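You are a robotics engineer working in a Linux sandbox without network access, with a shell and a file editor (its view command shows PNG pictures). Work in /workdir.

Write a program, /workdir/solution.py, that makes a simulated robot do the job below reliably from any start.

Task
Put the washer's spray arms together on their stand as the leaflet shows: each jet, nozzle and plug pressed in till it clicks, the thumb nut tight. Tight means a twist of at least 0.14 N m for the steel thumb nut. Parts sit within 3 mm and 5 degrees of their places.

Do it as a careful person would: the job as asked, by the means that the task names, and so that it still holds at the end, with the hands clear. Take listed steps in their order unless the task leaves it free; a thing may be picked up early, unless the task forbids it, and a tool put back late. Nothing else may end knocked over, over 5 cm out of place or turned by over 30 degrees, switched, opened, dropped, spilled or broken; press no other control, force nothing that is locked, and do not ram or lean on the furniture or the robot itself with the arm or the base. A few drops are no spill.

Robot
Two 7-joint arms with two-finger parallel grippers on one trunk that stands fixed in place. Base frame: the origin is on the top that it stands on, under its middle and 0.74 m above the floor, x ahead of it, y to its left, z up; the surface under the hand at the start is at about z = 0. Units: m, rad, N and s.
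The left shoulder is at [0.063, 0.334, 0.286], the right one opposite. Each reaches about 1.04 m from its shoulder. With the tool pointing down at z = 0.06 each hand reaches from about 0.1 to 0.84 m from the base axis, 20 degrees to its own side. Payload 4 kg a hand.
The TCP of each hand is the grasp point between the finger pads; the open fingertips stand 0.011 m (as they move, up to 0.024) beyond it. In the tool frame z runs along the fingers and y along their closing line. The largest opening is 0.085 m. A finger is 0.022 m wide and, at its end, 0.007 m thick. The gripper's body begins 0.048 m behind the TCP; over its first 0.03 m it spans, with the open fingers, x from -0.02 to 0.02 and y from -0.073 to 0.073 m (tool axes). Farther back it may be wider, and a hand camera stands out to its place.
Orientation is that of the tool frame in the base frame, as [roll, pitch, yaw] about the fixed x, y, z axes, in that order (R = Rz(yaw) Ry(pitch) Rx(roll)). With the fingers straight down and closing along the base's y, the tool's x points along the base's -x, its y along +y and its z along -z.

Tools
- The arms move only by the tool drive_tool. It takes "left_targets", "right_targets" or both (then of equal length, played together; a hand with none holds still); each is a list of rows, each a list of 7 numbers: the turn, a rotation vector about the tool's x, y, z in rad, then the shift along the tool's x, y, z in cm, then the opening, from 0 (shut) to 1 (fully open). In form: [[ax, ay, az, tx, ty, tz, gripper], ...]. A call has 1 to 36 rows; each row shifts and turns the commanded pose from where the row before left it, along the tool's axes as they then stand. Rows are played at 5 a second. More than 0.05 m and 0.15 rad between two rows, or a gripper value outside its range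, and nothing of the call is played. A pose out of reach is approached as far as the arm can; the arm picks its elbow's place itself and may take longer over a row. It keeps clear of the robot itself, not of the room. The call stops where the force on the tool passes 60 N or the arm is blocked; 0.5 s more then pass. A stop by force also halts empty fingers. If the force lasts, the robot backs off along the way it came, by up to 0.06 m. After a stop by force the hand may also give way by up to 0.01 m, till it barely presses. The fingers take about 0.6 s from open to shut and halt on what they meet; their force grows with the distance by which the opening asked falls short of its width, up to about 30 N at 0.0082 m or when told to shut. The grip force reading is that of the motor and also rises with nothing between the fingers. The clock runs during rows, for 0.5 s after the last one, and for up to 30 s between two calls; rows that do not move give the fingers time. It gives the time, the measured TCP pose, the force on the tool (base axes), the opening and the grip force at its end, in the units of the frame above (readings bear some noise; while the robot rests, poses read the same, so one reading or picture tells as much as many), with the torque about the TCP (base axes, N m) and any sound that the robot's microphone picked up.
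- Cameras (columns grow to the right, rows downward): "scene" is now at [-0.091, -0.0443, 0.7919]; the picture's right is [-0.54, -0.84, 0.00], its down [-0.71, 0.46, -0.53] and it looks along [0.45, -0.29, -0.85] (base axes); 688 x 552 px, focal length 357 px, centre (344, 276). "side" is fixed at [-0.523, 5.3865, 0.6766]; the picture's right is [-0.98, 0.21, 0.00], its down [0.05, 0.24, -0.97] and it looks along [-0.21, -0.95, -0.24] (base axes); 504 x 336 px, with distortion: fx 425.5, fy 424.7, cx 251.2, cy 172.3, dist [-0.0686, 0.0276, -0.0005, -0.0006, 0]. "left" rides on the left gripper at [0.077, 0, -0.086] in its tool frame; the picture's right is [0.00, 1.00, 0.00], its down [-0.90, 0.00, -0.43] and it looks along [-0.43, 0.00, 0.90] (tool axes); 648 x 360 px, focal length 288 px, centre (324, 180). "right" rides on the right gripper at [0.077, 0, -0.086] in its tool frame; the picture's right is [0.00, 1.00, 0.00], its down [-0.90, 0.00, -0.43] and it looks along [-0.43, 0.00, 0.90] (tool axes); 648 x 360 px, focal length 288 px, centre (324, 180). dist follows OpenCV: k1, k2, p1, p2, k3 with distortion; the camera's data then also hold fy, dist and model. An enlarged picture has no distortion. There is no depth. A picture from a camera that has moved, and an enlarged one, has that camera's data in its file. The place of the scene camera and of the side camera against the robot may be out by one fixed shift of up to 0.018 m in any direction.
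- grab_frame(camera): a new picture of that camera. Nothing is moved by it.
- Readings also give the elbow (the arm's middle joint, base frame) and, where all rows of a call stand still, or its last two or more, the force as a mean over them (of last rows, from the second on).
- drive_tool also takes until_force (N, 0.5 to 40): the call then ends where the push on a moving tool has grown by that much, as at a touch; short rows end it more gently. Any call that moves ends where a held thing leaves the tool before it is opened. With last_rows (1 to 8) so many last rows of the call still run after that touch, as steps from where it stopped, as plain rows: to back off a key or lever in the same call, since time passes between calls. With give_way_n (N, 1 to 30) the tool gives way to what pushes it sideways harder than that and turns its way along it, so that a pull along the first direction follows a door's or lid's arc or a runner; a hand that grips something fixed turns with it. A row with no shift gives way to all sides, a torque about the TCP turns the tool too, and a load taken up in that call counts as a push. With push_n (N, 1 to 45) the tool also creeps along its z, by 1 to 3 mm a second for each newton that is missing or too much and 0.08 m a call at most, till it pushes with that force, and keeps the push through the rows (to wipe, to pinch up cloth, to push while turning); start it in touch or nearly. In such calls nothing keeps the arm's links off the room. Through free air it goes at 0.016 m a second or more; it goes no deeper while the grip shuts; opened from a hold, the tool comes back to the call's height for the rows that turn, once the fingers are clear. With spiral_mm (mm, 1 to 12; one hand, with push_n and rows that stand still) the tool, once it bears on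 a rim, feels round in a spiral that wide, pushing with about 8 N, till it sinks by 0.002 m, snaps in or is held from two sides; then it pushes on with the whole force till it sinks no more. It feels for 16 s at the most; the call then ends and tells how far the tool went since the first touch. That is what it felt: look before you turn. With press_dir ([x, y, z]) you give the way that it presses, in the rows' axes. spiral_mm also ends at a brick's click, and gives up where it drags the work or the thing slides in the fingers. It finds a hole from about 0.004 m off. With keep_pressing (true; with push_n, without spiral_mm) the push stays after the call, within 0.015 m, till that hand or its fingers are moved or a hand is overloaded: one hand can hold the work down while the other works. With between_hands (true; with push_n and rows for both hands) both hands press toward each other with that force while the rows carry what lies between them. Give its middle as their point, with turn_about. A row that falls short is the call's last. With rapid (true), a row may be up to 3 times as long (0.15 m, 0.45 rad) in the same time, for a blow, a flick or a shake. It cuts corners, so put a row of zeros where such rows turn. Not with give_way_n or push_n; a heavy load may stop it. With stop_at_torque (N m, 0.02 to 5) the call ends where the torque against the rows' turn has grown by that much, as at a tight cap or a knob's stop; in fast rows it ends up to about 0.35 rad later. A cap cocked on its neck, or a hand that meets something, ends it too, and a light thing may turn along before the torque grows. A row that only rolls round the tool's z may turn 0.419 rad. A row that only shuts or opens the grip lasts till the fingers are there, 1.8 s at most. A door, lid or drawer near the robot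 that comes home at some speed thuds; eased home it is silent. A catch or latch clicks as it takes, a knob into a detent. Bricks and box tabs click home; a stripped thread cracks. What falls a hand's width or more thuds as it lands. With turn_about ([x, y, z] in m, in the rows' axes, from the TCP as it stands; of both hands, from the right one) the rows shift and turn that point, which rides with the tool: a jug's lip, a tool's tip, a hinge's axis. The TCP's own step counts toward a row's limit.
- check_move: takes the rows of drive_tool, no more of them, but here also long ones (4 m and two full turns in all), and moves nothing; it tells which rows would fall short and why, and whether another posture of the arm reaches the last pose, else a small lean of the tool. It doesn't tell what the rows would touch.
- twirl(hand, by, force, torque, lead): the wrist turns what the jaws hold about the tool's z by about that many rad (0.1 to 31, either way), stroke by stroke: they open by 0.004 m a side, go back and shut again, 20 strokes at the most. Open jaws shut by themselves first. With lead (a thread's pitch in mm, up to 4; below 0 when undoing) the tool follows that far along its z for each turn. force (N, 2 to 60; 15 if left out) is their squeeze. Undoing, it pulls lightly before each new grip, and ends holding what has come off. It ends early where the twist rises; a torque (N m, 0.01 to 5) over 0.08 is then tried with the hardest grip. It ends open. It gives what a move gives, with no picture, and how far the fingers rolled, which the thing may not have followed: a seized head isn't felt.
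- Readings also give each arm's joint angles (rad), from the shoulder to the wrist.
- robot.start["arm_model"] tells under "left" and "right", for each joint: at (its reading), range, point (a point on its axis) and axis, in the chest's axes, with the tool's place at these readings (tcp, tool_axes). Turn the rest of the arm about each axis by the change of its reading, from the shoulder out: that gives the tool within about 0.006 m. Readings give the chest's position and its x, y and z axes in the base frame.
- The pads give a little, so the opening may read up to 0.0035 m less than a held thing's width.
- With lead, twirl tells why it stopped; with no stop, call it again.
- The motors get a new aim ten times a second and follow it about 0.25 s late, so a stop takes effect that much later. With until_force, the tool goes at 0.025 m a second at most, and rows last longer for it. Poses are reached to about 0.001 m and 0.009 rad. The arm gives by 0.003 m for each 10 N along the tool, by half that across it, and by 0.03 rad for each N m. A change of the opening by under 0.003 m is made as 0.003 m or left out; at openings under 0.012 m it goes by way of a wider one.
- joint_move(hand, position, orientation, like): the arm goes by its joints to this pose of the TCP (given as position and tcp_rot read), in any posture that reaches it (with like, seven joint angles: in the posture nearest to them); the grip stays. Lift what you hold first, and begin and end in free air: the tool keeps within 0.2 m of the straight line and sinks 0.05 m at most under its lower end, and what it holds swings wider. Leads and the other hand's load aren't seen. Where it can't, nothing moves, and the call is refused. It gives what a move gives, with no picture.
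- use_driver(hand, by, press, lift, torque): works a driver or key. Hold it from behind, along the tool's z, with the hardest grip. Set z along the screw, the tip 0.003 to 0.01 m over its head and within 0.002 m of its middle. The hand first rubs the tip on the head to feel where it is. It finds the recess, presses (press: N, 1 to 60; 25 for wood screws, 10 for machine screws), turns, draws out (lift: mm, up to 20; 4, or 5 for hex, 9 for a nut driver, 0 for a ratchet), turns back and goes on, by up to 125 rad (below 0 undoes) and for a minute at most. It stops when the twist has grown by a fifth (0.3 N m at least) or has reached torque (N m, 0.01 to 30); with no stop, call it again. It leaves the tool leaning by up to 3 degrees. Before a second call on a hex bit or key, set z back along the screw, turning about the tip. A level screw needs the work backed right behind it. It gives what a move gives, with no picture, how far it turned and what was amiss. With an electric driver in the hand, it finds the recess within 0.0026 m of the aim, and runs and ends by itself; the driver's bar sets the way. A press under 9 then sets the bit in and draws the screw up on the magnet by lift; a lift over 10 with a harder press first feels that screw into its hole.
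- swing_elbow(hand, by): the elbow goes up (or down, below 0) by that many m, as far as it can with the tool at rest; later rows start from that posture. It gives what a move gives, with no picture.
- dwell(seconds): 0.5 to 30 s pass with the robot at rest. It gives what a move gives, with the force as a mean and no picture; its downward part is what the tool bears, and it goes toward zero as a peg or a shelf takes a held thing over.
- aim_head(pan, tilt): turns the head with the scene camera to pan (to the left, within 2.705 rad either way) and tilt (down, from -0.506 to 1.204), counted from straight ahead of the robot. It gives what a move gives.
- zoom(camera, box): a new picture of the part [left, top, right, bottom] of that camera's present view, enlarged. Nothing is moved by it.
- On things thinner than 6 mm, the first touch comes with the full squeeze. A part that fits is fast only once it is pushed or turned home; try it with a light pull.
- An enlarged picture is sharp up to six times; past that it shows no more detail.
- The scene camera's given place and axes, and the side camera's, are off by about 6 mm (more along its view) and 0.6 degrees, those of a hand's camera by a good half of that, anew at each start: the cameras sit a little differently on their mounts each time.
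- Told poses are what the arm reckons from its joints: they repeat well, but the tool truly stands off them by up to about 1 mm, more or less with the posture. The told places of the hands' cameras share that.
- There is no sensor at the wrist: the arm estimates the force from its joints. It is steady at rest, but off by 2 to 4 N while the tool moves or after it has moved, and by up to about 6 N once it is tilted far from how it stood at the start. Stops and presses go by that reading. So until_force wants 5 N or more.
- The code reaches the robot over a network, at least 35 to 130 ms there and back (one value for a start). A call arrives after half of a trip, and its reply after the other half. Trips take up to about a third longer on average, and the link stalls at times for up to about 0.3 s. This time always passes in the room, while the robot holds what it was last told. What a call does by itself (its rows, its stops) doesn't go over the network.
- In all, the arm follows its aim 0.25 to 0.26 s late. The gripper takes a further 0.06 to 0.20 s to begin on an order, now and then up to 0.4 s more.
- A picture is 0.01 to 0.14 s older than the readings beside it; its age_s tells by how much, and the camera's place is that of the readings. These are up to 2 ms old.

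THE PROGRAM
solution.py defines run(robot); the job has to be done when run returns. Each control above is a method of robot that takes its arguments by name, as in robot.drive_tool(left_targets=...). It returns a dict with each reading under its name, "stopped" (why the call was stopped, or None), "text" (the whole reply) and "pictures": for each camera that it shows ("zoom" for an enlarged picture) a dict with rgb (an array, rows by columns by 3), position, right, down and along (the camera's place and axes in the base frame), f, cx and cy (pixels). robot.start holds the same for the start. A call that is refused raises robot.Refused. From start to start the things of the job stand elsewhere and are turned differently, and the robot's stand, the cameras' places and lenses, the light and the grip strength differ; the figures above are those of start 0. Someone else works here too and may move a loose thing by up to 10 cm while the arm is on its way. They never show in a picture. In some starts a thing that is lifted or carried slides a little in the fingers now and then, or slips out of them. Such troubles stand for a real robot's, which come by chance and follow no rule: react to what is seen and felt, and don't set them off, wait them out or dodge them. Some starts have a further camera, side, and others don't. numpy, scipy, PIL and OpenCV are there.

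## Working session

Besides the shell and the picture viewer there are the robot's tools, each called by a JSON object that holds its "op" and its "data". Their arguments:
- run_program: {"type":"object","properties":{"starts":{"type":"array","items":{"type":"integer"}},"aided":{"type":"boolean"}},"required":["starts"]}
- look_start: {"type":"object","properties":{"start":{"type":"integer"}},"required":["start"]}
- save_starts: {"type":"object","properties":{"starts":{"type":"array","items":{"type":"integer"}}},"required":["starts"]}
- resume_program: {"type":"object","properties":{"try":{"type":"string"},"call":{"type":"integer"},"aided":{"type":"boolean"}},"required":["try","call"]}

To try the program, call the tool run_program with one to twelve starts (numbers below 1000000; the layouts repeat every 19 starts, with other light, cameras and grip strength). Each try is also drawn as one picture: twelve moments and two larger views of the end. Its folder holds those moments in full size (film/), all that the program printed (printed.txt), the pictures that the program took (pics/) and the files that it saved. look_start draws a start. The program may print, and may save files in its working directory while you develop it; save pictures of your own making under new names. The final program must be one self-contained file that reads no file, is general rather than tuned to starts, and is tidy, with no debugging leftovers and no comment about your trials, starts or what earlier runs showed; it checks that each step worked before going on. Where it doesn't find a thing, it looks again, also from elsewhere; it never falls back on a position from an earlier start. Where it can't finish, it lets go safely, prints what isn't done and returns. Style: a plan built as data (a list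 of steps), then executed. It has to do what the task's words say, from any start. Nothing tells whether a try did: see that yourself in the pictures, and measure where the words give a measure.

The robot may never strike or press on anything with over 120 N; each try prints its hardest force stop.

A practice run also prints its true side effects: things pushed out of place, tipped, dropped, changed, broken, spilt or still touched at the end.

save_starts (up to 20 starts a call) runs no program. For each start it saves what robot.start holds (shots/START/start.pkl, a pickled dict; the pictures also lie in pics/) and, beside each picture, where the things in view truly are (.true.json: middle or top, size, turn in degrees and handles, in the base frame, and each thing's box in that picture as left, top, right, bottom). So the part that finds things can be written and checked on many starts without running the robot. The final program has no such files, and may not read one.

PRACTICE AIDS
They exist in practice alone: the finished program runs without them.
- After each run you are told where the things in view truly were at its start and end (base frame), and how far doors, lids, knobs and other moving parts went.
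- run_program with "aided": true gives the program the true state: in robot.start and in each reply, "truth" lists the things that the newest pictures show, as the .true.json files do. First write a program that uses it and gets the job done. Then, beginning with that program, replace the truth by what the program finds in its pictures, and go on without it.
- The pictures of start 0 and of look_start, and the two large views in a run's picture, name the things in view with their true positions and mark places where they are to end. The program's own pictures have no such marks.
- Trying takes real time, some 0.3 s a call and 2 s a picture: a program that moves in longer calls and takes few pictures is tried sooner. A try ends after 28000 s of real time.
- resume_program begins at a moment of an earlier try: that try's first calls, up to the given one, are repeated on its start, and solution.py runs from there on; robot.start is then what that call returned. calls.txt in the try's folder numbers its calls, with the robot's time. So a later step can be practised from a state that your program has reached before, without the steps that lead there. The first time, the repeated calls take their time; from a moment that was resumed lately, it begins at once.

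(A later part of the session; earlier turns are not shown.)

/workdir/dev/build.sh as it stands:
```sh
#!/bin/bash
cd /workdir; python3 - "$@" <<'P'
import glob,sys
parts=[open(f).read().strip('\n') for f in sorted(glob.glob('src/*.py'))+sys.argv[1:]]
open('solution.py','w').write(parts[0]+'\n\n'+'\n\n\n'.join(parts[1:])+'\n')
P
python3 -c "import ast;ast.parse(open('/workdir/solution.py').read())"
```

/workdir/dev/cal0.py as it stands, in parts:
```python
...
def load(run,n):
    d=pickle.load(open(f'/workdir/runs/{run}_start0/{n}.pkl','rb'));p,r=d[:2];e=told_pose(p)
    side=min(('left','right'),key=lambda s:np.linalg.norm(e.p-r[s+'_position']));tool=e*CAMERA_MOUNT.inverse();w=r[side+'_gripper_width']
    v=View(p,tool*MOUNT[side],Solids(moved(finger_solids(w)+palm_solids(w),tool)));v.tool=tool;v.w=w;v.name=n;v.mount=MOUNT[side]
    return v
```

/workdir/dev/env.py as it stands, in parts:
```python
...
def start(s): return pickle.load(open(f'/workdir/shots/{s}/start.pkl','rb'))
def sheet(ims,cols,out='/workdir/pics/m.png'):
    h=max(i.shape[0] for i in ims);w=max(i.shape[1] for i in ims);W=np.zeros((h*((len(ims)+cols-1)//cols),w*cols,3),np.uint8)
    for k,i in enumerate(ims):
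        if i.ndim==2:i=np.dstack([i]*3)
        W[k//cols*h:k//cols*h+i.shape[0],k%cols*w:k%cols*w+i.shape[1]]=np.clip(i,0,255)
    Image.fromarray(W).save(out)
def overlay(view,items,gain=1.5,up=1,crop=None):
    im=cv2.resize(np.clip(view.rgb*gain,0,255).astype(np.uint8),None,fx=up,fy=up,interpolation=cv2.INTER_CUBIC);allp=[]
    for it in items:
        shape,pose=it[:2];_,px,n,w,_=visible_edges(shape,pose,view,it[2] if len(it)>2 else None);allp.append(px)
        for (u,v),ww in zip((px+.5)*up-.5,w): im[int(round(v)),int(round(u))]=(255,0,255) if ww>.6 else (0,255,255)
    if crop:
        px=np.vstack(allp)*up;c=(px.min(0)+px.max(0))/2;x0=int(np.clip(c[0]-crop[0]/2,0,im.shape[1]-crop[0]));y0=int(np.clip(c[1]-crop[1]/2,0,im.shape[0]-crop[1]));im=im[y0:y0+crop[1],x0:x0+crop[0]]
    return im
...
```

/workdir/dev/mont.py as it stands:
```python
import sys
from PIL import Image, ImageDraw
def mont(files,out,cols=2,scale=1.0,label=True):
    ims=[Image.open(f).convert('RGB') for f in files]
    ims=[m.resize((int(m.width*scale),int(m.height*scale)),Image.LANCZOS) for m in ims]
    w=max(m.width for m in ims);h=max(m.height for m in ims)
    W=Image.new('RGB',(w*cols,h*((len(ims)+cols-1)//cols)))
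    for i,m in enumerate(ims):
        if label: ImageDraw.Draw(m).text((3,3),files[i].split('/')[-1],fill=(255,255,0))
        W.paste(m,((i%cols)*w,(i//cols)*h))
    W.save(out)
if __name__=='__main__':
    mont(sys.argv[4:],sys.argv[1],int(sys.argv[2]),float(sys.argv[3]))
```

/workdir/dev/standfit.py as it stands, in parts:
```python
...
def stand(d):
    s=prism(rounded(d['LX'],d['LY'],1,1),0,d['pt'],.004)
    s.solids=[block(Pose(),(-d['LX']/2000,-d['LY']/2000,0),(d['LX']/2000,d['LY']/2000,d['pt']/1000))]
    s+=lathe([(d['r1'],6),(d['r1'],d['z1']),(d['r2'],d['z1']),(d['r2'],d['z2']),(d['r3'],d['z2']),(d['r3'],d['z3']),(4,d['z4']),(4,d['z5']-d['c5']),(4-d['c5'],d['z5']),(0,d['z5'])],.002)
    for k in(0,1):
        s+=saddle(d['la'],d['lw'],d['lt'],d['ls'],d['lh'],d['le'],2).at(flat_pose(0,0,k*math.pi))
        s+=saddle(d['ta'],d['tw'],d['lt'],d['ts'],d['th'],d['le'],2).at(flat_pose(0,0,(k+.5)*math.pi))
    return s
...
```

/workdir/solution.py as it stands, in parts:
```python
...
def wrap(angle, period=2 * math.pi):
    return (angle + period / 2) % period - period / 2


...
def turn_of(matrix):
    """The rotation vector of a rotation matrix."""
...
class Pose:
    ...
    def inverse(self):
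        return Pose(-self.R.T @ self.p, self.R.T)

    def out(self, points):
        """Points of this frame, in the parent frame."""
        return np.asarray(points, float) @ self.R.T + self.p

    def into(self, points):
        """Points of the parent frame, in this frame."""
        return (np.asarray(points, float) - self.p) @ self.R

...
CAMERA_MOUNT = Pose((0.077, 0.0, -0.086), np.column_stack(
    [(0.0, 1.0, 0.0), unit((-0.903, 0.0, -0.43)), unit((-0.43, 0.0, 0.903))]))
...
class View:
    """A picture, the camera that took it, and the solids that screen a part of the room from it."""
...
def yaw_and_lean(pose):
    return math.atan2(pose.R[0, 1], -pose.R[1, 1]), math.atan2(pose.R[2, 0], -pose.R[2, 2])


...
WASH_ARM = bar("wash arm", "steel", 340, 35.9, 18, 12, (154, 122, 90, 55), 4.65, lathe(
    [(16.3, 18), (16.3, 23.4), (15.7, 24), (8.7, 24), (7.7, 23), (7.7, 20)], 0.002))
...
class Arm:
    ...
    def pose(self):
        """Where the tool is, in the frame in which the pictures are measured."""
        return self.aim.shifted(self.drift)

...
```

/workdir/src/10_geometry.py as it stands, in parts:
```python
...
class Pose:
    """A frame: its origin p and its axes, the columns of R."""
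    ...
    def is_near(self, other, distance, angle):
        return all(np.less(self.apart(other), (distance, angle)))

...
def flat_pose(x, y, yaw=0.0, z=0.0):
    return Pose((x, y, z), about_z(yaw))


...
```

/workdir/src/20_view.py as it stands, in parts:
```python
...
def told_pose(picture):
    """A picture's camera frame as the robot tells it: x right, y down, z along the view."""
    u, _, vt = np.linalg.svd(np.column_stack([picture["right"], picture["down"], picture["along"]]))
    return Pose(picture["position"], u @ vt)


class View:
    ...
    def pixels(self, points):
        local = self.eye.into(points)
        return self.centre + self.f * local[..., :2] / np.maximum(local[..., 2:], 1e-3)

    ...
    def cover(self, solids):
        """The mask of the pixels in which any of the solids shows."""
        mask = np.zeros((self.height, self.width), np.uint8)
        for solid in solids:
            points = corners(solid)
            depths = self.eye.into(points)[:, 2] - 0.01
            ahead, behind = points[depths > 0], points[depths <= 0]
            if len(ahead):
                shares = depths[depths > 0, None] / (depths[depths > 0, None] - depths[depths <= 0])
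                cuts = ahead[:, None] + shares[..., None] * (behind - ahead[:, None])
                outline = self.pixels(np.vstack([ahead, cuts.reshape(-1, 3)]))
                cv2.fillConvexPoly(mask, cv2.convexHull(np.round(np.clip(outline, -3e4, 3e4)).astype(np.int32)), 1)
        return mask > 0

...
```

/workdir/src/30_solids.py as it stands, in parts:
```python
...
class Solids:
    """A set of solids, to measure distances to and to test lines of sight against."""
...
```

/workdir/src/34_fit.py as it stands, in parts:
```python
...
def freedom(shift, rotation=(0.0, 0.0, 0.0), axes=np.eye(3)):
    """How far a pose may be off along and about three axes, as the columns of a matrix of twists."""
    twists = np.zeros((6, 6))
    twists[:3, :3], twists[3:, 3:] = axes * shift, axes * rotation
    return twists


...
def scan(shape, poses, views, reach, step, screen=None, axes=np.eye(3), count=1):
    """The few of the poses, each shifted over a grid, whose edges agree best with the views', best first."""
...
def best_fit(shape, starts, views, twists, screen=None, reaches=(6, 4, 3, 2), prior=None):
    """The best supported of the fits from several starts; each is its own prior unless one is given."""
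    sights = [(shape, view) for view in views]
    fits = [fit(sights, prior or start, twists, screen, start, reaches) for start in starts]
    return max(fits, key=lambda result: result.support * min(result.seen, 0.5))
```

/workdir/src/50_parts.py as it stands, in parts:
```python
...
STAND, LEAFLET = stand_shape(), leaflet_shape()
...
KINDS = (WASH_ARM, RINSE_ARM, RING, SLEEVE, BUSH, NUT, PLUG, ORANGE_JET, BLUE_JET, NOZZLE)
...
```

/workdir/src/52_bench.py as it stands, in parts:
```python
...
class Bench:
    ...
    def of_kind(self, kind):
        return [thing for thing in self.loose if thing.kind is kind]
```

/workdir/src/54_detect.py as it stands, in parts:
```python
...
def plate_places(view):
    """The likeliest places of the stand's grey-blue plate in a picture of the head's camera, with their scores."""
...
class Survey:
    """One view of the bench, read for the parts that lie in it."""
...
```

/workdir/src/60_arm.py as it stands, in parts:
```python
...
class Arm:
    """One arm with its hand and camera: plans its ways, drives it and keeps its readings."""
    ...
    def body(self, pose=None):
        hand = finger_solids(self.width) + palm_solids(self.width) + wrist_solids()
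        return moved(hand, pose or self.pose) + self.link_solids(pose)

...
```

```bash
cd /workdir; df -h /workdir | tail -1; du -sh runs; head -8 runs/008_start0/calls.txt | cut -c1-150
cat > dev/hooks.py <<'E'
# development hooks: log and state dumps
import pickle, time, io, builtins, traceback, os
np.set_printoptions(precision=1, suppress=True, linewidth=200)
STOP_AT = None
class _G: n = 0; log = None; robot = None; arms = []; truth = None; fitter = None; clock = 0; t0 = 0; cpu = 0; pic = None
def LOG(*a):
    builtins.print('#%d %.0fs' % (_G.n, _G.clock), *a, file=_G.log); _G.log.flush()
def print(*a):
    builtins.print('#%d' % _G.n, *a); LOG('!!', *a)
class _Proxy:
    def __init__(s, r): s.r = r; s.start = r.start; s.Refused = r.Refused
    def __getattr__(s, name):
        def f(**k):
            r = getattr(s.r, name)(**k); _G.n += 1; _G.clock = r.get('clock', _G.clock)
            if r.get('truth') is not None and r.get('pictures'): _G.truth = r['truth']
            if r.get('pictures'): _G.pic = _G.n
            ex = [l for l in r['text'].split('\n') if not any(l.startswith(p) for p in ('clock', 'left_', 'right_', 'chest', 'head', 'right joints', 'left joints'))]
            if name == 'check_move':
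                if 'fall short' in r['text']: LOG('check', r['text'][:200])
            elif name != 'zoom' and (ex or name != 'drive_tool'): LOG('>>', name, {a: b for a, b in k.items() if 'targets' not in a}, ex)
            return r
        return f
class _P(pickle.Pickler):
    def persistent_id(s, o):
        if isinstance(o, Kind): return ('kind', o.name)
        if isinstance(o, type) and globals().get(o.__name__) is o and o.__name__ != 'Rotation': return ('cls', o.__name__)
        if isinstance(o, _Proxy) or isinstance(o, np.ndarray) and o.ndim == 3 and o.size > 100000: return ('none', 0)
def dump(tag, **state):
    with open('states.pkl', 'ab') as f: _P(f).dump(dict(tag=tag, n=_G.n, pic=_G.pic, truth=_G.truth, **state))
def bare(view):
    v = copy.copy(view); v.fields = {}; v.rgb = v.smooth = v.log = None; return v
def true_of(kind, p):
    T = [t for t in _G.truth or [] if t['name'].split()[-1] == kind.name.split()[-1] and (kind.form != 'bar' or kind.name in t['name'])]
    if not T: return ''
    t = min(T, key=lambda t: np.linalg.norm(t['centre'] - p)); return 'true %s tilt %s yaw %s' % ((np.array(t['centre']) - p) * 1000, t['tilt'], t['yaw'])
def centre(kind, pose): return pose.out((0, 0, (kind.height + .006 * (kind is WASH_ARM) - kind.stem) / 2))
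def wrap_(owner, name, after=None, before=None):
    old = owner[name] if isinstance(owner, dict) else getattr(owner, name)
    def new(*a, **k):
        if before: before(*a, **k)
        t = time.process_time(); r = old(*a, **k)
        if after: after(r, time.process_time() - t, *a, **k)
        return r
    if isinstance(owner, dict): owner[name] = new
    else: setattr(owner, name, new)
def pose_txt(p): y, l = yaw_and_lean(p); return '%s yaw %.0f lean %.0f' % (p.p * 1000, math.degrees(y), math.degrees(l))
def fit_txt(r): return 'sup %.2f seen %.2f sd %s' % (r.support, r.seen, np.sqrt(np.diag(r.doubt)[:3]) * 1000)
def _hold(r, t, arm, view):
    d = arm.held.pose.inverse() * r.pose; k = arm.held.kind
    LOG('  hold pic', _G.pic, fit_txt(r), 'moved', (r.pose.p - arm.held.pose.p) * 1000, np.degrees(turn_of(r.pose.R @ arm.held.pose.R.T)), true_of(k, centre(k, arm.pose * r.pose)))
    dump('hold', view=bare(view), arm=arm, result=r)
def _seat(r, t, bench, view, seat):
    LOG('  seat pic', _G.pic, fit_txt(r), 'shift', (r.pose.p - seat.pose.p) * 1000, 'yaw %.2f' % math.degrees(wrap(r.pose.yaw - seat.pose.yaw)))
    dump('seat', view=bare(view), bench=bench, seat=seat, result=r)
def _seated(r, t, bench, view, seat, most):
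    LOG('  seated pic', _G.pic, fit_txt(r[0]), 'height %.1f' % (1000 * r[1]), 'tilt %.1f' % math.degrees(math.acos(min(1, r[0].pose.R[2, 2]))), true_of(seat.kind, centre(seat.kind, seat.pose)))
    dump('seated', view=bare(view), bench=bench, seat=seat, most=most, result=r)
wrap_(globals(), 'measure_hold', _hold); wrap_(globals(), 'measure_seat', _seat); wrap_(globals(), 'measure_seated', _seated)
wrap_(globals(), 'camera_mount', lambda r, t, p: LOG('mount', (r[0].p - CAMERA_MOUNT.p) * 1000, 'sup %.2f' % r[1]))
def _take_in(s, kinds, focus=None): dump('survey', view=bare(s.view), bench=s.bench, focus=focus, kinds=kinds)
def _took(r, t, s, kinds, focus=None):
    extra = ''
    if focus:
        c = [x for x in s.bench.of_kind(focus.kind) if np.linalg.norm(x.middle - focus.middle) < .03]
        extra = ['m%.2f %s %s' % (x.merit, (x.middle - focus.middle) * 1000, true_of(x.kind, centre(x.kind, x.pose))) for x in c]
    LOG('  survey pic', _G.pic, '%.1fs' % t, 'loose', len(s.bench.loose), 'boards', len(s.bench.boards), extra)
wrap_(Survey, 'take_in', _took, _take_in)
wrap_(Arm, 'travel', lambda r, t, a, goal, *x, **k: (t > 1.5 or not r or _G.far) and LOG(' travel', a.side, r, pose_txt(goal), '%.1fs' % t), lambda a, goal, *x, **k: setattr(_G, 'far', not a.pose.is_near(goal, .02, .2)))
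wrap_(Arm, 'feel', lambda r, t, a, goal, *x: LOG(' feel short %.1f' % (1000 * r), 'F', a.force, 'w %.1f' % (1000 * a.width)))
wrap_(Fitter, 'grip', lambda r, t, f, m: LOG(' gripped', m.thing.kind.name, m.grasp.style, 'cost %.2f' % m.cost, 'w %.1f' % (1000 * m.arm.width)))
wrap_(Fitter, 'lay_down', lambda r, t, f, a, b: LOG(' laid down', f.bench.stand.into(f.bench.loose[-1].middle) * 1000))
wrap_(Planner, 'berths', lambda r, t, *a: LOG(' berths', len(r), '%.1fs' % t))
def _step(f, seat):
    _G.fitter = f; LOG('STEP', seat.kind.name, f.bench.stand.into(seat.pose.p) * 1000, 'real %.0f cpu %.0f' % (time.time() - _G.t0, time.process_time()))
    dump('step', fitter=f, seat=seat)
    if STOP_AT is not None and len(f.bench.fitted) >= STOP_AT: raise SystemExit
wrap_(globals(), 'carry_out', None, _step)
def _surveyed(r, t, s):
    b = s.bench; LOG('stand', b.stand.p * 1000, 'yaw %.2f' % math.degrees(b.stand.yaw), 'leaflet', b.leaflet and (b.stand.into(b.leaflet.p) * 1000, round(math.degrees(b.leaflet.yaw), 1)))
    LOG('found', [(k.name.split()[-1], ['%.2f' % x.merit for x in b.of_kind(k)]) for k in KINDS]); dump('surveyed', scout=s)
    print('counts', [len(b.of_kind(k)) for k in KINDS], len(b.boards))
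    if STOP_AT == -1: raise SystemExit
wrap_(Scout, 'survey', _surveyed)
_run = run
def run(robot):
    _G.log = open('log.txt', 'w'); _G.t0 = time.time()
    try: _run(_Proxy(robot))
    except SystemExit: pass
    except Exception: LOG(traceback.format_exc()); raise
    finally: LOG('END real %.0f cpu %.0f' % (time.time() - _G.t0, time.process_time()))
E
cat >> dev/env.py <<'E'
class _U(pickle.Unpickler):
    def persistent_load(s,k): return None if k[0]=='none' else globals()[k[1]] if k[0]=='cls' else next(x for x in KINDS if x.name==k[1])
def states(run,tags=None):
    run=glob.glob(f'/workdir/runs/{run}*')[0]
    with open(run+'/states.pkl','rb') as f:
        while True:
            try: d=_U(f).load()
            except EOFError: return
            if tags is None or d['tag'] in tags: d['run']=run;yield d
def view_of(d):
    v=d['view'];rgb=np.array(Image.open('%s/pics/%03d_zoom.png'%(d['run'],d['pic'])))
    return View(dict(rgb=rgb,f=v.f,cx=v.centre[0]+.5,cy=v.centre[1]+.5),v.eye,v.screen)
E
echo "STOP_AT = -1" > dev/stop.py; dev/build.sh dev/hooks.py dev/stop.py; python3 -m pyflakes solution.py 2>&1 | head
```

```text
/dev/vda        252G  1.8G   80G   3% /
279M	runs
1 0.3 s zoom
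2 0.5 s zoom
3 1.1 s check_move
4 6.5 s drive_tool
5 6.6 s zoom
6 6.7 s zoom
7 7.0 s check_move
8 9.9 s drive_tool
python3.13: No module named pyflakes
```

{"op": "run_program", "data": {"starts": [0,8], "aided": true}}

```text
start 0: the program ran to its end; ended at 129 s after 56 calls; force stops 0; side effects: none; picture: runs/018_start0/film.png
truly, at the start (base frame, m): bearing ring middle [0.367, 0.009, 0.005], turned -168.0 degrees; wide wash arm middle [0.34, -0.239, 0.012], turned 12.0 degrees; spacer sleeve middle [0.504, -0.488, 0.011], turned 62.0 degrees; narrow rinse arm middle [0.13, -0.498, 0.008], turned 141.0 degrees; brass bush middle [0.397, -0.88, 0.004], turned -20.0 degrees; steel thumb nut middle [0.605, -0.815, 0.008], turned 159.0 degrees; red rinse nozzle middle [0.3, -0.622, 0.007], turned -102.0 degrees; red rinse nozzle middle [0.419, -0.417, 0.013], turned 101.0 degrees; red rinse nozzle middle [0.364, -0.627, 0.007], turned -66.0 degrees; red rinse nozzle middle [0.202, -0.824, 0.007], turned 100.0 degrees; blue wash jet middle [0.469, -0.112, 0.009], turned -151.0 degrees; blue wash jet middle [0.355, -0.381, 0.015], turned -18.0 degrees; blue wash jet middle [0.511, 0.023, 0.009], turned -102.0 degrees; blue wash jet middle [0.517, -0.112, 0.009], turned -55.0 degrees; orange wash jet middle [0.158, -0.127, 0.009], turned -36.0 degrees; orange wash jet middle [0.202, -0.346, 0.009], turned 114.0 degrees
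truly, at the end (base frame, m): bearing ring middle [0.367, 0.009, 0.005], turned -168.0 degrees; wide wash arm middle [0.34, -0.239, 0.012], turned 12.0 degrees; spacer sleeve middle [0.504, -0.488, 0.011], turned 62.0 degrees; narrow rinse arm middle [0.13, -0.498, 0.008], turned 141.0 degrees; brass bush middle [0.397, -0.88, 0.004], turned -20.0 degrees; steel thumb nut middle [0.605, -0.815, 0.008], turned 159.0 degrees; red rinse nozzle middle [0.3, -0.622, 0.007], turned -102.0 degrees; red rinse nozzle middle [0.419, -0.417, 0.013], turned 101.0 degrees; red rinse nozzle middle [0.364, -0.627, 0.007], turned -66.0 degrees; red rinse nozzle middle [0.202, -0.824, 0.007], turned 100.0 degrees; blue wash jet middle [0.469, -0.112, 0.009], turned -151.0 degrees; blue wash jet middle [0.355, -0.381, 0.015], turned -18.0 degrees; blue wash jet middle [0.511, 0.023, 0.009], turned -102.0 degrees; blue wash jet middle [0.517, -0.112, 0.009], turned -55.0 degrees; orange wash jet middle [0.158, -0.127, 0.009], turned -36.0 degrees; orange wash jet middle [0.202, -0.346, 0.009], turned 114.0 degrees
#56 counts [1, 1, 1, 0, 1, 1, 1, 1, 4, 4] 2

start 8: the program crashed; ended at 87 s after 47 calls; force stops 0; side effects: none; picture: runs/018_start8/film.png
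truly, at the start (base frame, m): bearing ring middle [0.524, 0.063, 0.005], turned 32.0 degrees; wide wash arm middle [0.127, 0.101, 0.012], turned 96.0 degrees; spacer sleeve middle [0.405, -0.294, 0.011], turned 136.0 degrees; narrow rinse arm middle [0.286, -0.173, 0.008], turned 70.0 degrees; brass bush middle [0.301, -0.497, 0.004], turned -7.0 degrees; steel thumb nut middle [0.484, -0.288, 0.008], turned 12.0 degrees; red rinse nozzle middle [0.517, -0.235, 0.007], turned -78.0 degrees; red rinse nozzle middle [0.464, -0.346, 0.007], turned 36.0 degrees; red rinse nozzle middle [0.491, -0.161, 0.007], turned -99.0 degrees; red rinse nozzle middle [0.551, -0.154, 0.007], turned -60.0 degrees; blue wash jet middle [0.368, 0.218, 0.009], turned -2.0 degrees; blue wash jet middle [0.238, 0.48, 0.009], turned -53.0 degrees; blue wash jet middle [0.485, 0.187, 0.009], turned 41.0 degrees; blue wash jet middle [0.305, 0.259, 0.009], turned -20.0 degrees; orange wash jet middle [0.588, 0.405, 0.009], turned -122.0 degrees; orange wash jet middle [0.148, 0.361, 0.009], turned 27.0 degrees
truly, at the end (base frame, m): bearing ring middle [0.524, 0.063, 0.005], turned 32.0 degrees; wide wash arm middle [0.127, 0.101, 0.012], turned 96.0 degrees; spacer sleeve middle [0.405, -0.294, 0.011], turned 136.0 degrees; narrow rinse arm middle [0.286, -0.173, 0.008], turned 70.0 degrees; brass bush middle [0.301, -0.497, 0.004], turned -7.0 degrees; steel thumb nut middle [0.484, -0.288, 0.008], turned 12.0 degrees; red rinse nozzle middle [0.517, -0.235, 0.007], turned -78.0 degrees; red rinse nozzle middle [0.464, -0.346, 0.007], turned 36.0 degrees; red rinse nozzle middle [0.491, -0.161, 0.007], turned -99.0 degrees; red rinse nozzle middle [0.551, -0.154, 0.007], turned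 -60.0 degrees; blue wash jet middle [0.368, 0.218, 0.009], turned -2.0 degrees; blue wash jet middle [0.238, 0.48, 0.009], turned -53.0 degrees; blue wash jet middle [0.485, 0.187, 0.009], turned 41.0 degrees; blue wash jet middle [0.305, 0.259, 0.009], turned -20.0 degrees; orange wash jet middle [0.588, 0.405, 0.009], turned -122.0 degrees; orange wash jet middle [0.148, 0.361, 0.009], turned 27.0 degrees
Traceback (most recent call last):
  File "solution.py", line 2257, in run
    try: _run(_Proxy(robot))
         ~~~~^^^^^^^^^^^^^^^
  File "solution.py", line 2160, in run
    fitter.scout.survey()
    ~~~~~~~~~~~~~~~~~~~^^
  File "solution.py", line 2211, in new
    t = time.process_time(); r = old(*a, **k)
                                 ~~~^^^^^^^^^
  File "solution.py", line 1604, in survey
    for views in self.views_of(self.area(), 0.45):
                 ~~~~~~~~~~~~~^^^^^^^^^^^^^^^^^^^
  File "solution.py", line 1562, in views_of
    arm.take_turn()
    ~~~~~~~~~~~~~^^
  File "solution.py", line 1432, in take_turn
    raise Setback(f"the {self.other.side} arm finds no way out of the work")
<run_path>.Setback: the right arm finds no way out of the work
```

```bash
cd /workdir; cat runs/018_start0/log.txt | cut -c1-200; grep -v survey runs/018_start8/log.txt | head -30| cut -c1-200
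```

```text
#2 8s  travel left True [140.6 613.7 390. ] yaw 74 lean 0 0.3s
#4 10s  travel right True [ 471.1 -522.2  366.6] yaw 180 lean 15 0.0s
#8 12s mount [0.7 0.4 1.2] sup 0.95
#12 16s  travel right True [ 464.9 -491.3  366.6] yaw -157 lean 15 0.0s
#17 27s  travel right True [ 465.3 -291.   366.6] yaw 158 lean 15 0.2s
#22 41s  travel right True [ 453.3 -500.   346.6] yaw 180 lean 15 0.3s
#24 41s   survey pic 24 3.0s loose 4 boards 1 
#24 41s   survey pic 24 6.8s loose 7 boards 2 
#26 54s  travel right True [ 203.3 -625.   346.6] yaw 180 lean 15 0.1s
#28 54s   survey pic 28 1.6s loose 8 boards 2 
#28 54s   survey pic 28 4.0s loose 10 boards 2 
#30 69s  travel right True [375.  -78.3 346.6] yaw 90 lean 15 0.4s
#32 69s   survey pic 32 3.6s loose 12 boards 2 
#32 69s   survey pic 32 4.0s loose 15 boards 2 
#34 83s  travel right True [ 375.  -921.7  346.6] yaw -90 lean 15 0.2s
#36 83s   survey pic 36 1.7s loose 15 boards 2 
#36 83s   survey pic 36 1.7s loose 15 boards 2 
#37 89s >> swing_elbow {'hand': 'right', 'by': 0.3} ['right hand out of reach, approached as far as the arm can: row 1']
#39 93s  travel right True [  78.3 -625.   346.6] yaw 180 lean 15 0.1s
#41 93s   survey pic 41 0.6s loose 15 boards 2 
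#41 93s   survey pic 41 0.9s loose 15 boards 2 
#44 106s  travel right True [305.3 -55.3 346.6] yaw 135 lean 15 0.6s
#46 106s   survey pic 46 0.3s loose 13 boards 2 
#46 106s   survey pic 46 0.3s loose 13 boards 2 
#47 109s >> swing_elbow {'hand': 'right', 'by': 0.3} ['right hand out of reach, approached as far as the arm can: row 1']
#50 120s  travel right True [250.   46.7 346.6] yaw 90 lean 15 2.1s
#52 120s   survey pic 52 0.4s loose 13 boards 2 
#52 120s   survey pic 52 1.2s loose 14 boards 2 
#54 129s  travel right True [ 444.7 -805.3  346.6] yaw 45 lean 15 0.6s
#56 129s   survey pic 56 5.3s loose 14 boards 2 
#56 129s   survey pic 56 1.7s loose 15 boards 2 
#56 129s stand [ 375.2 -449.8    0. ] yaw 0.02 leaflet None
#56 129s found [('arm', ['0.66']), ('arm', ['0.83']), ('ring', ['0.80']), ('sleeve', []), ('bush', ['0.74']), ('nut', ['0.50']), ('plug', ['0.83']), ('jet', ['0.78']), ('jet', ['0.75', '0.77', '0.85',
#56 129s !! counts [1, 1, 1, 0, 1, 1, 1, 1, 4, 4] 2
#56 129s END real 142 cpu 52
#1 2s >> swing_elbow {'hand': 'right', 'by': 0.3} ['right hand out of reach, approached as far as the arm can: row 1']
#3 9s  travel right True [ 304.4 -486.2  390. ] yaw -32 lean 0 0.2s
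#5 11s  travel left True [471.1 130.6 366.6] yaw 180 lean 15 0.0s
#9 13s mount [ 2.7 -0.8  2.9] sup 0.97
#13 17s  travel left True [464.9  30.9 366.6] yaw -157 lean 15 0.0s
#17 20s  travel left True [334.8 -29.9 366.6] yaw 158 lean 15 0.1s
#21 26s  travel left True [328.3  -0.  346.6] yaw 180 lean 15 0.0s
#25 44s  travel left True [375.  421.7 346.6] yaw 90 lean 15 0.5s
#29 52s  travel left True [136.7 614.6 390. ] yaw 74 lean 0 0.1s
#31 55s  travel right True [ 375.  -421.7  346.6] yaw -90 lean 15 0.1s
#35 57s mount [-0.8  0.8 -3.1] sup 0.97
#39 65s  travel right True [421.7   0.  346.6] yaw -0 lean 15 0.1s
#42 76s >> swing_elbow {'hand': 'right', 'by': 0.3} ['right hand out of reach, approached as far as the arm can: row 1']
#44 79s  travel right True [ -78.3 -250.   346.6] yaw -0 lean 15 0.1s
#47 87s >> swing_elbow {'hand': 'right', 'by': 0.3} ['right hand out of reach, approached as far as the arm can: row 1']
#47 87s  travel right False [ 304.4 -486.2  390. ] yaw -32 lean 0 1.3s
#47 87s  travel right False [ 304.4 -486.2  390. ] yaw -32 lean 0 1.2s
#47 87s Traceback (most recent call last):
  File "solution.py", line 2257, in run
    try: _run(_Proxy(robot))
         ~~~~^^^^^^^^^^^^^^^
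  File "solution.py", line 2160, in run
    ~~~~~~~~~~~~~~~~~~~^^
  File "solution.py", line 2211, in new
    t = time.process_time(); r = old(*a, **k)
                                 ~~~^^^^^^^^^
    for views in self.views_of(self.area(), 0.45):
                 ~~~~~~~~~~~~~^^^^^^^^^^^^^^^^^^^
  File "solution.py", line 1562, in views_of
    arm.take_turn()
```

View /workdir/runs/018_start8/film.png

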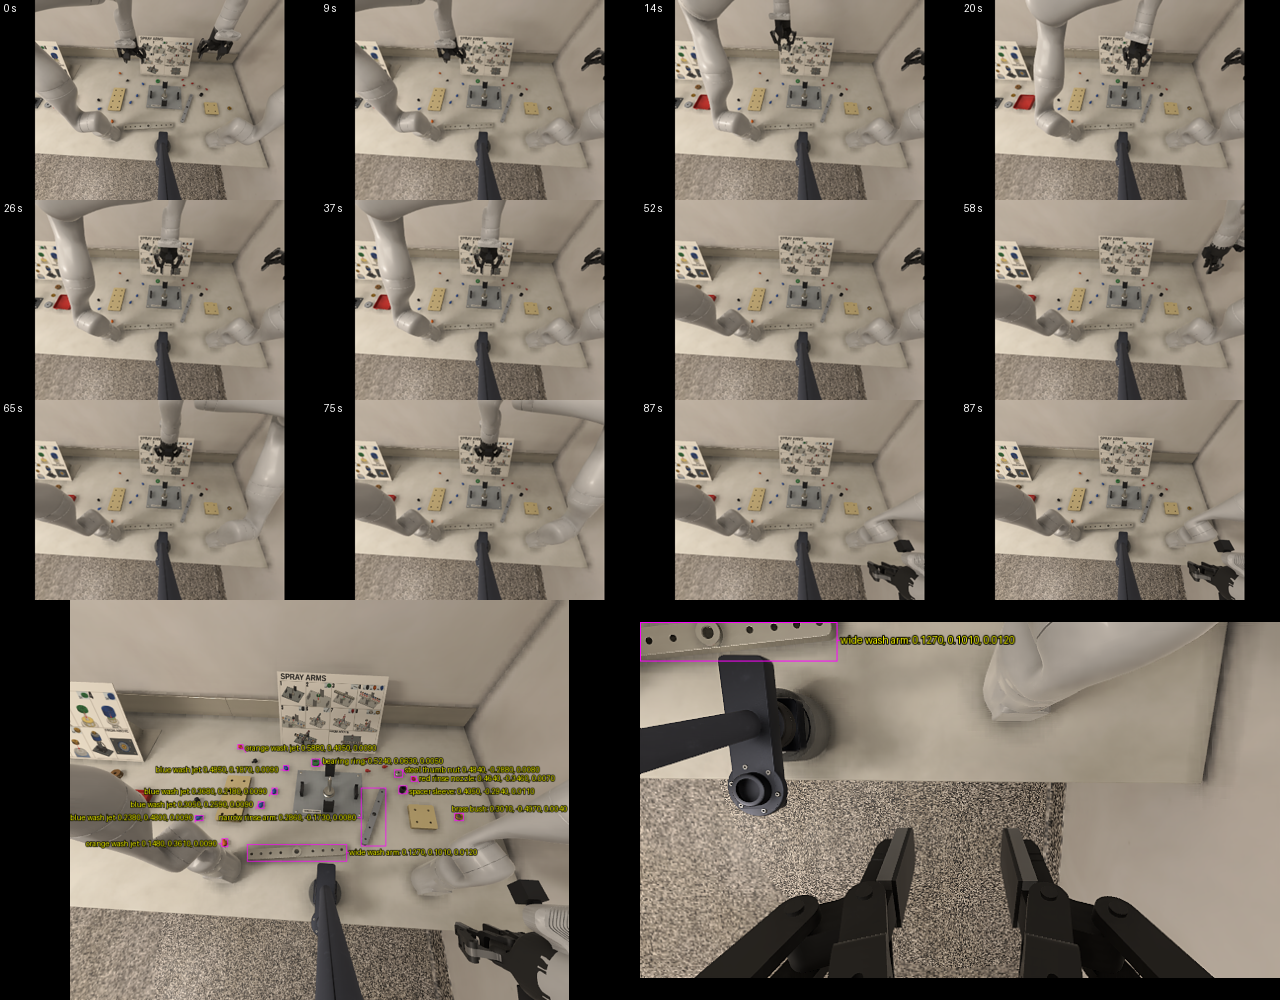

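```bash
cd /workdir; ls runs/018_start0/pics/*.png | tr '\n' ' '; python3 dev/mont.py pics/m.png 4 0.6 $(ls runs/018_start0/pics/*zoom.png | sed -n '3,24p')
```

```text
runs/018_start0/pics/000_left.png runs/018_start0/pics/000_right.png runs/018_start0/pics/000_scene.png runs/018_start0/pics/000_side.png runs/018_start0/pics/007_zoom.png runs/018_start0/pics/009_zoom.png runs/018_start0/pics/010_zoom.png runs/018_start0/pics/011_zoom.png runs/018_start0/pics/015_zoom.png runs/018_start0/pics/016_zoom.png runs/018_start0/pics/021_zoom.png runs/018_start0/pics/022_zoom.png runs/018_start0/pics/028_zoom.png runs/018_start0/pics/029_zoom.png runs/018_start0/pics/033_zoom.png runs/018_start0/pics/034_zoom.png runs/018_start0/pics/039_zoom.png runs/018_start0/pics/040_zoom.png runs/018_start0/pics/045_zoom.png runs/018_start0/pics/046_zoom.png runs/018_start0/pics/051_zoom.png runs/018_start0/pics/052_zoom.png runs/018_start0/pics/058_zoom.png runs/018_start0/pics/059_zoom.png runs/018_start0/pics/066_zoom.png runs/018_start0/pics/067_zoom.png runs/018_start0/pics/071_zoom.png runs/018_start0/pics/072_zoom.png 
```

View /workdir/pics/m.png

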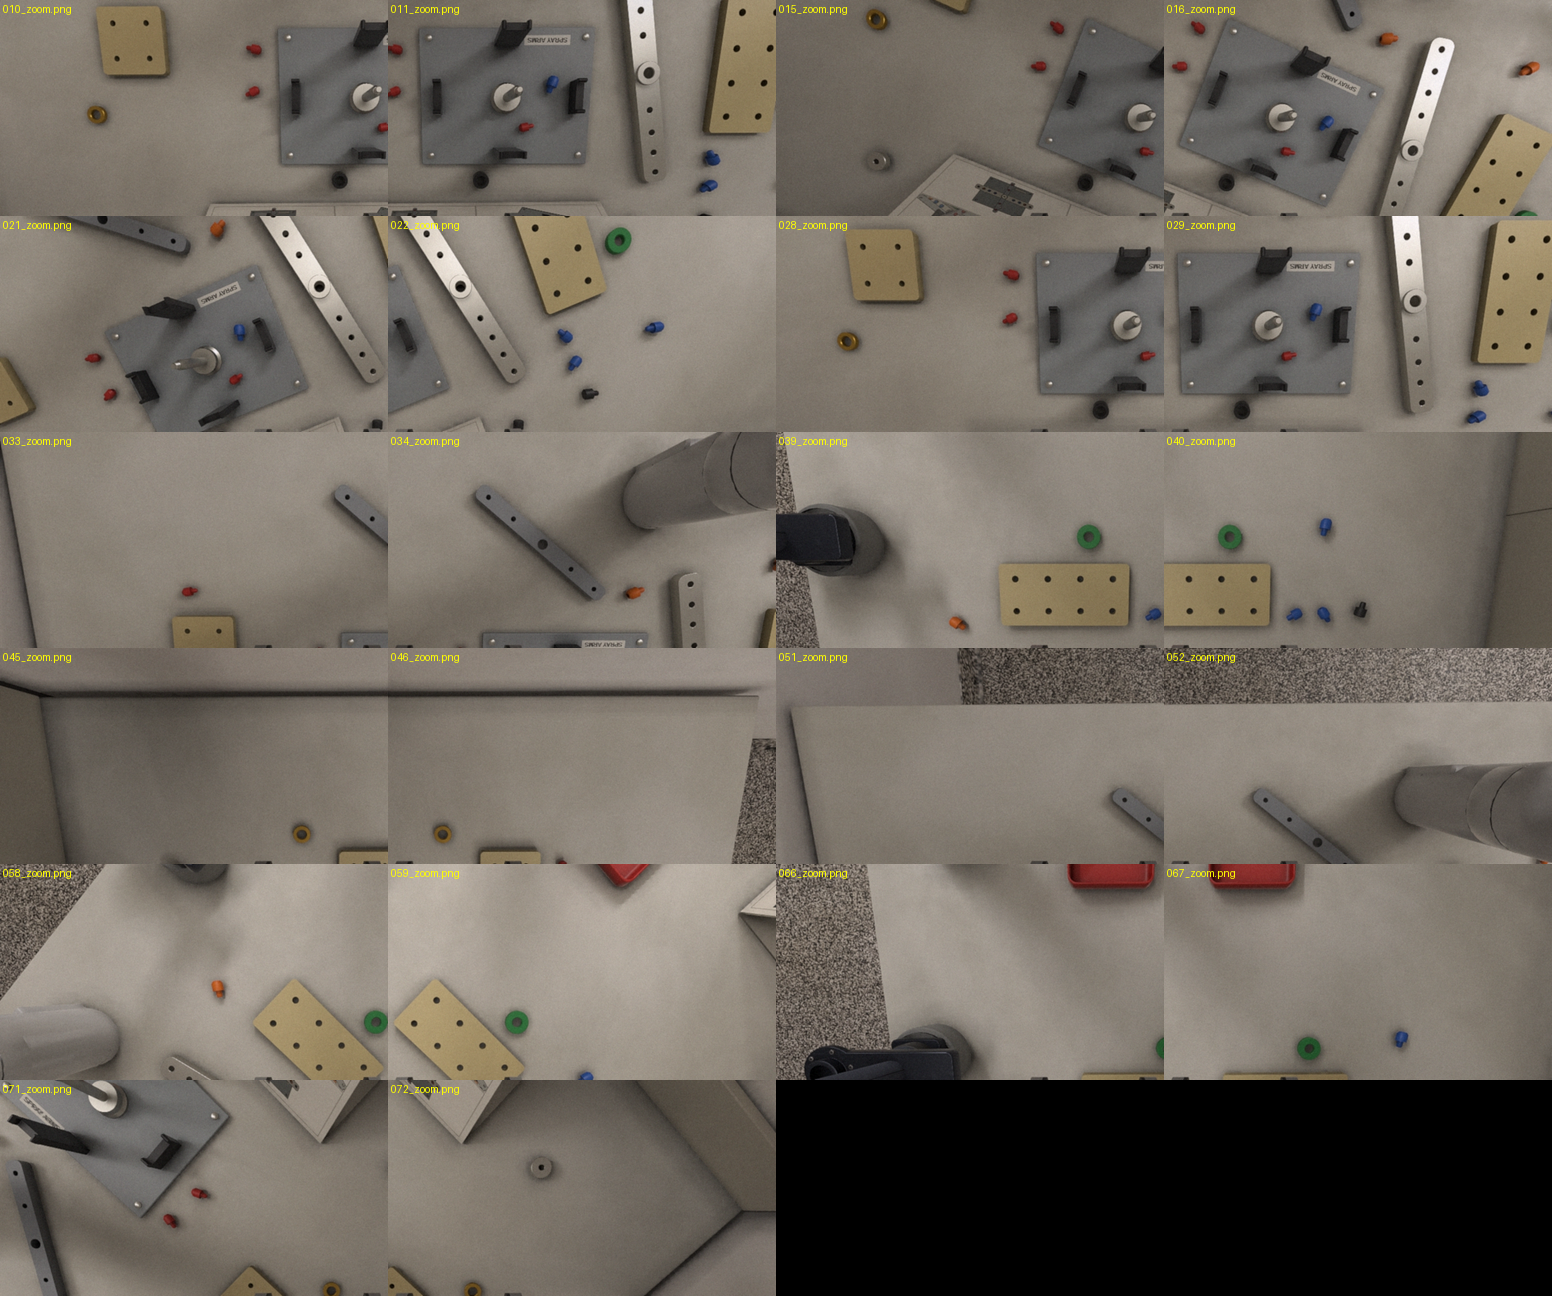

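```bash
cd /workdir; python3 - <<'E'
p='src/20_view.py';s=open(p).read()
s=s.replace('''        mask = np.zeros((self.height, self.width), np.uint8)
''','''        mask = np.zeros((self.height, self.width), np.uint8)
        frame = np.float32([(-1, -1), (self.width, -1), (self.width, self.height), (-1, self.height)])
''')
s=s.replace('''                outline = self.pixels(np.vstack([ahead, cuts.reshape(-1, 3)]))
                cv2.fillConvexPoly(mask, cv2.convexHull(np.round(np.clip(outline, -3e4, 3e4)).astype(np.int32)), 1)
''','''                outline = cv2.convexHull(self.pixels(np.vstack([ahead, cuts.reshape(-1, 3)])).astype(np.float32))
                area, outline = cv2.intersectConvexConvex(outline, frame)
                if area > 0:
                    cv2.fillConvexPoly(mask, np.round(outline).astype(np.int32), 1)
''')
open(p,'w').write(s)
p='dev/hooks.py';s=open(p).read()
s=s.replace("if r.get('pictures'): _G.pic = _G.n","if name == 'zoom': _G.pic += 1").replace("pic = None","pic = -1")
open(p,'w').write(s)
p='dev/env.py';s=open(p).read()
s=s.replace("Image.open('%s/pics/%03d_zoom.png'%(d['run'],d['pic']))","Image.open(zooms(d['run'])[d['pic']])")
s+='''def zooms(run): return sorted(glob.glob(glob.glob(run if run[0]=='/' else f'/workdir/runs/{run}*')[0]+'/pics/*_zoom.png'),key=lambda f:int(f.split('/')[-1].split('_')[0]))
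'''
open(p,'w').write(s)
E
cat > dev/t1.py <<'E'
exec(open('/workdir/dev/env.py').read())
S=list(states('018_start0',['survey']))
for k,d in enumerate(S):
    d['pic']=8+k;v=view_of(d);print('%.2f'%Survey(v,d['bench']).is_clear.mean(),end=' ')
print()
ims=[]
for s in range(19):
    st=start(s);p=st['pictures']['scene'];arms=[Arm(None,h,st) for h in('left','right')]
    v=View(p,told_pose(p),Solids(arms[0].body()+arms[1].body()+[a.foot for a in arms]));S=Pose(plate_places(v)[0][1]);t=time.time()
    r=best_fit(STAND,scan(STAND,[S],[v],(.03,.03,0),.003,count=3),[v],freedom((.01,.01,.006),(.008,.008,.02)),reaches=(4,3,2));S=r.pose
    poses=[S*flat_pose(.19,0,a) for a in np.linspace(-.15,.15,7)]
    l=best_fit(LEAFLET,scan(LEAFLET,poses,[v],(.07,.11,0),.005,count=5),[v],freedom((.01,.01,.002),(.005,.01,.04)),reaches=(4,3,2))
    print(s,'stand',S.p,'%.1f sup %.2f seen %.2f'%(math.degrees(S.yaw),r.support,r.seen),'leaf',S.into(l.pose.p),'%.1f sup %.2f seen %.2f'%(math.degrees(l.pose.yaw-S.yaw),l.support,l.seen),'%.1fs'%(time.time()-t))
    ims.append(overlay(v,[(STAND,S),(LEAFLET,l.pose)],1.1,1,(300,280)))
sheet(ims,5)
E
python3 dev/t1.py
```

```text
0.86 0.82 0.92 0.84 0.84 0.79 0.60 0.65 0.65 0.56 0.78 0.63 0.43 0.70 0.79 0.58 
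0 stand [ 0.387 -0.458  0.012] 0.3 sup 0.59 seen 0.92 leaf [ 0.166 -0.045  0.005] 0.9 sup 0.74 seen 0.94 0.6s
1 stand [ 0.382 -0.155  0.009] -0.0 sup 0.69 seen 1.00 leaf [ 0.215 -0.032  0.001] 0.5 sup 0.70 seen 0.90 0.6s
2 stand [ 0.364 -0.143  0.015] -0.6 sup 0.62 seen 1.00 leaf [0.208 0.02  0.003] -1.6 sup 0.66 seen 0.86 0.5s
3 stand [ 0.37  -0.255  0.004] -0.6 sup 0.63 seen 1.00 leaf [0.175 0.01  0.002] -4.4 sup 0.71 seen 0.96 0.5s
4 stand [ 0.28  -0.053  0.002] 0.4 sup 0.66 seen 1.00 leaf [0.172 0.06  0.   ] -7.1 sup 0.69 seen 0.89 0.4s
5 stand [ 0.366 -0.149  0.013] -0.1 sup 0.62 seen 1.00 leaf [ 0.205 -0.001  0.002] 0.6 sup 0.69 seen 0.88 0.6s
6 stand [ 0.366 -0.451 -0.   ] -0.4 sup 0.62 seen 0.87 leaf [ 0.196 -0.002  0.004] -2.6 sup 0.70 seen 0.92 0.5s
7 stand [ 0.342 -0.1    0.01 ] -0.3 sup 0.68 seen 1.00 leaf [ 0.193 -0.004  0.002] 1.1 sup 0.70 seen 0.85 0.4s
8 stand [ 0.367 -0.018  0.02 ] -1.1 sup 0.69 seen 1.00 leaf [0.212 0.014 0.004] -1.1 sup 0.68 seen 0.93 0.5s
9 stand [0.366 0.143 0.011] 0.0 sup 0.67 seen 1.00 leaf [ 0.214  0.007 -0.002] 0.5 sup 0.84 seen 0.66 0.5s
10 stand [ 0.328 -0.099 -0.001] -0.6 sup 0.66 seen 1.00 leaf [ 0.179 -0.023  0.001] 4.5 sup 0.70 seen 0.92 0.5s
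11 stand [0.368 0.011 0.006] -0.1 sup 0.65 seen 1.00 leaf [0.198 0.019 0.001] -0.2 sup 0.69 seen 0.88 0.5s
12 stand [ 0.313 -0.095  0.003] -0.1 sup 0.69 seen 1.00 leaf [ 0.154 -0.067  0.001] -4.2 sup 0.71 seen 0.95 0.5s
13 stand [ 0.379 -0.259  0.003] 0.3 sup 0.63 seen 1.00 leaf [ 0.196 -0.007  0.001] -2.3 sup 0.76 seen 0.85 0.5s
14 stand [ 0.383 -0.347 -0.006] -0.3 sup 0.63 seen 1.00 leaf [0.182 0.002 0.001] -7.4 sup 0.71 seen 0.97 0.5s
15 stand [ 0.359 -0.067  0.006] 0.6 sup 0.67 seen 1.00 leaf [0.2   0.019 0.001] -0.3 sup 0.68 seen 0.88 0.5s
16 stand [ 0.375 -0.154 -0.002] -0.1 sup 0.67 seen 1.00 leaf [0.206 0.001 0.001] -0.3 sup 0.71 seen 0.97 0.5s
17 stand [ 0.386 -0.339  0.011] -0.0 sup 0.59 seen 1.00 leaf [ 0.167 -0.022  0.003] -4.8 sup 0.72 seen 0.98 0.5s
18 stand [ 0.369 -0.053  0.01 ] 0.5 sup 0.67 seen 1.00 leaf [0.206 0.    0.   ] 0.4 sup 0.72 seen 0.83 0.5s
```

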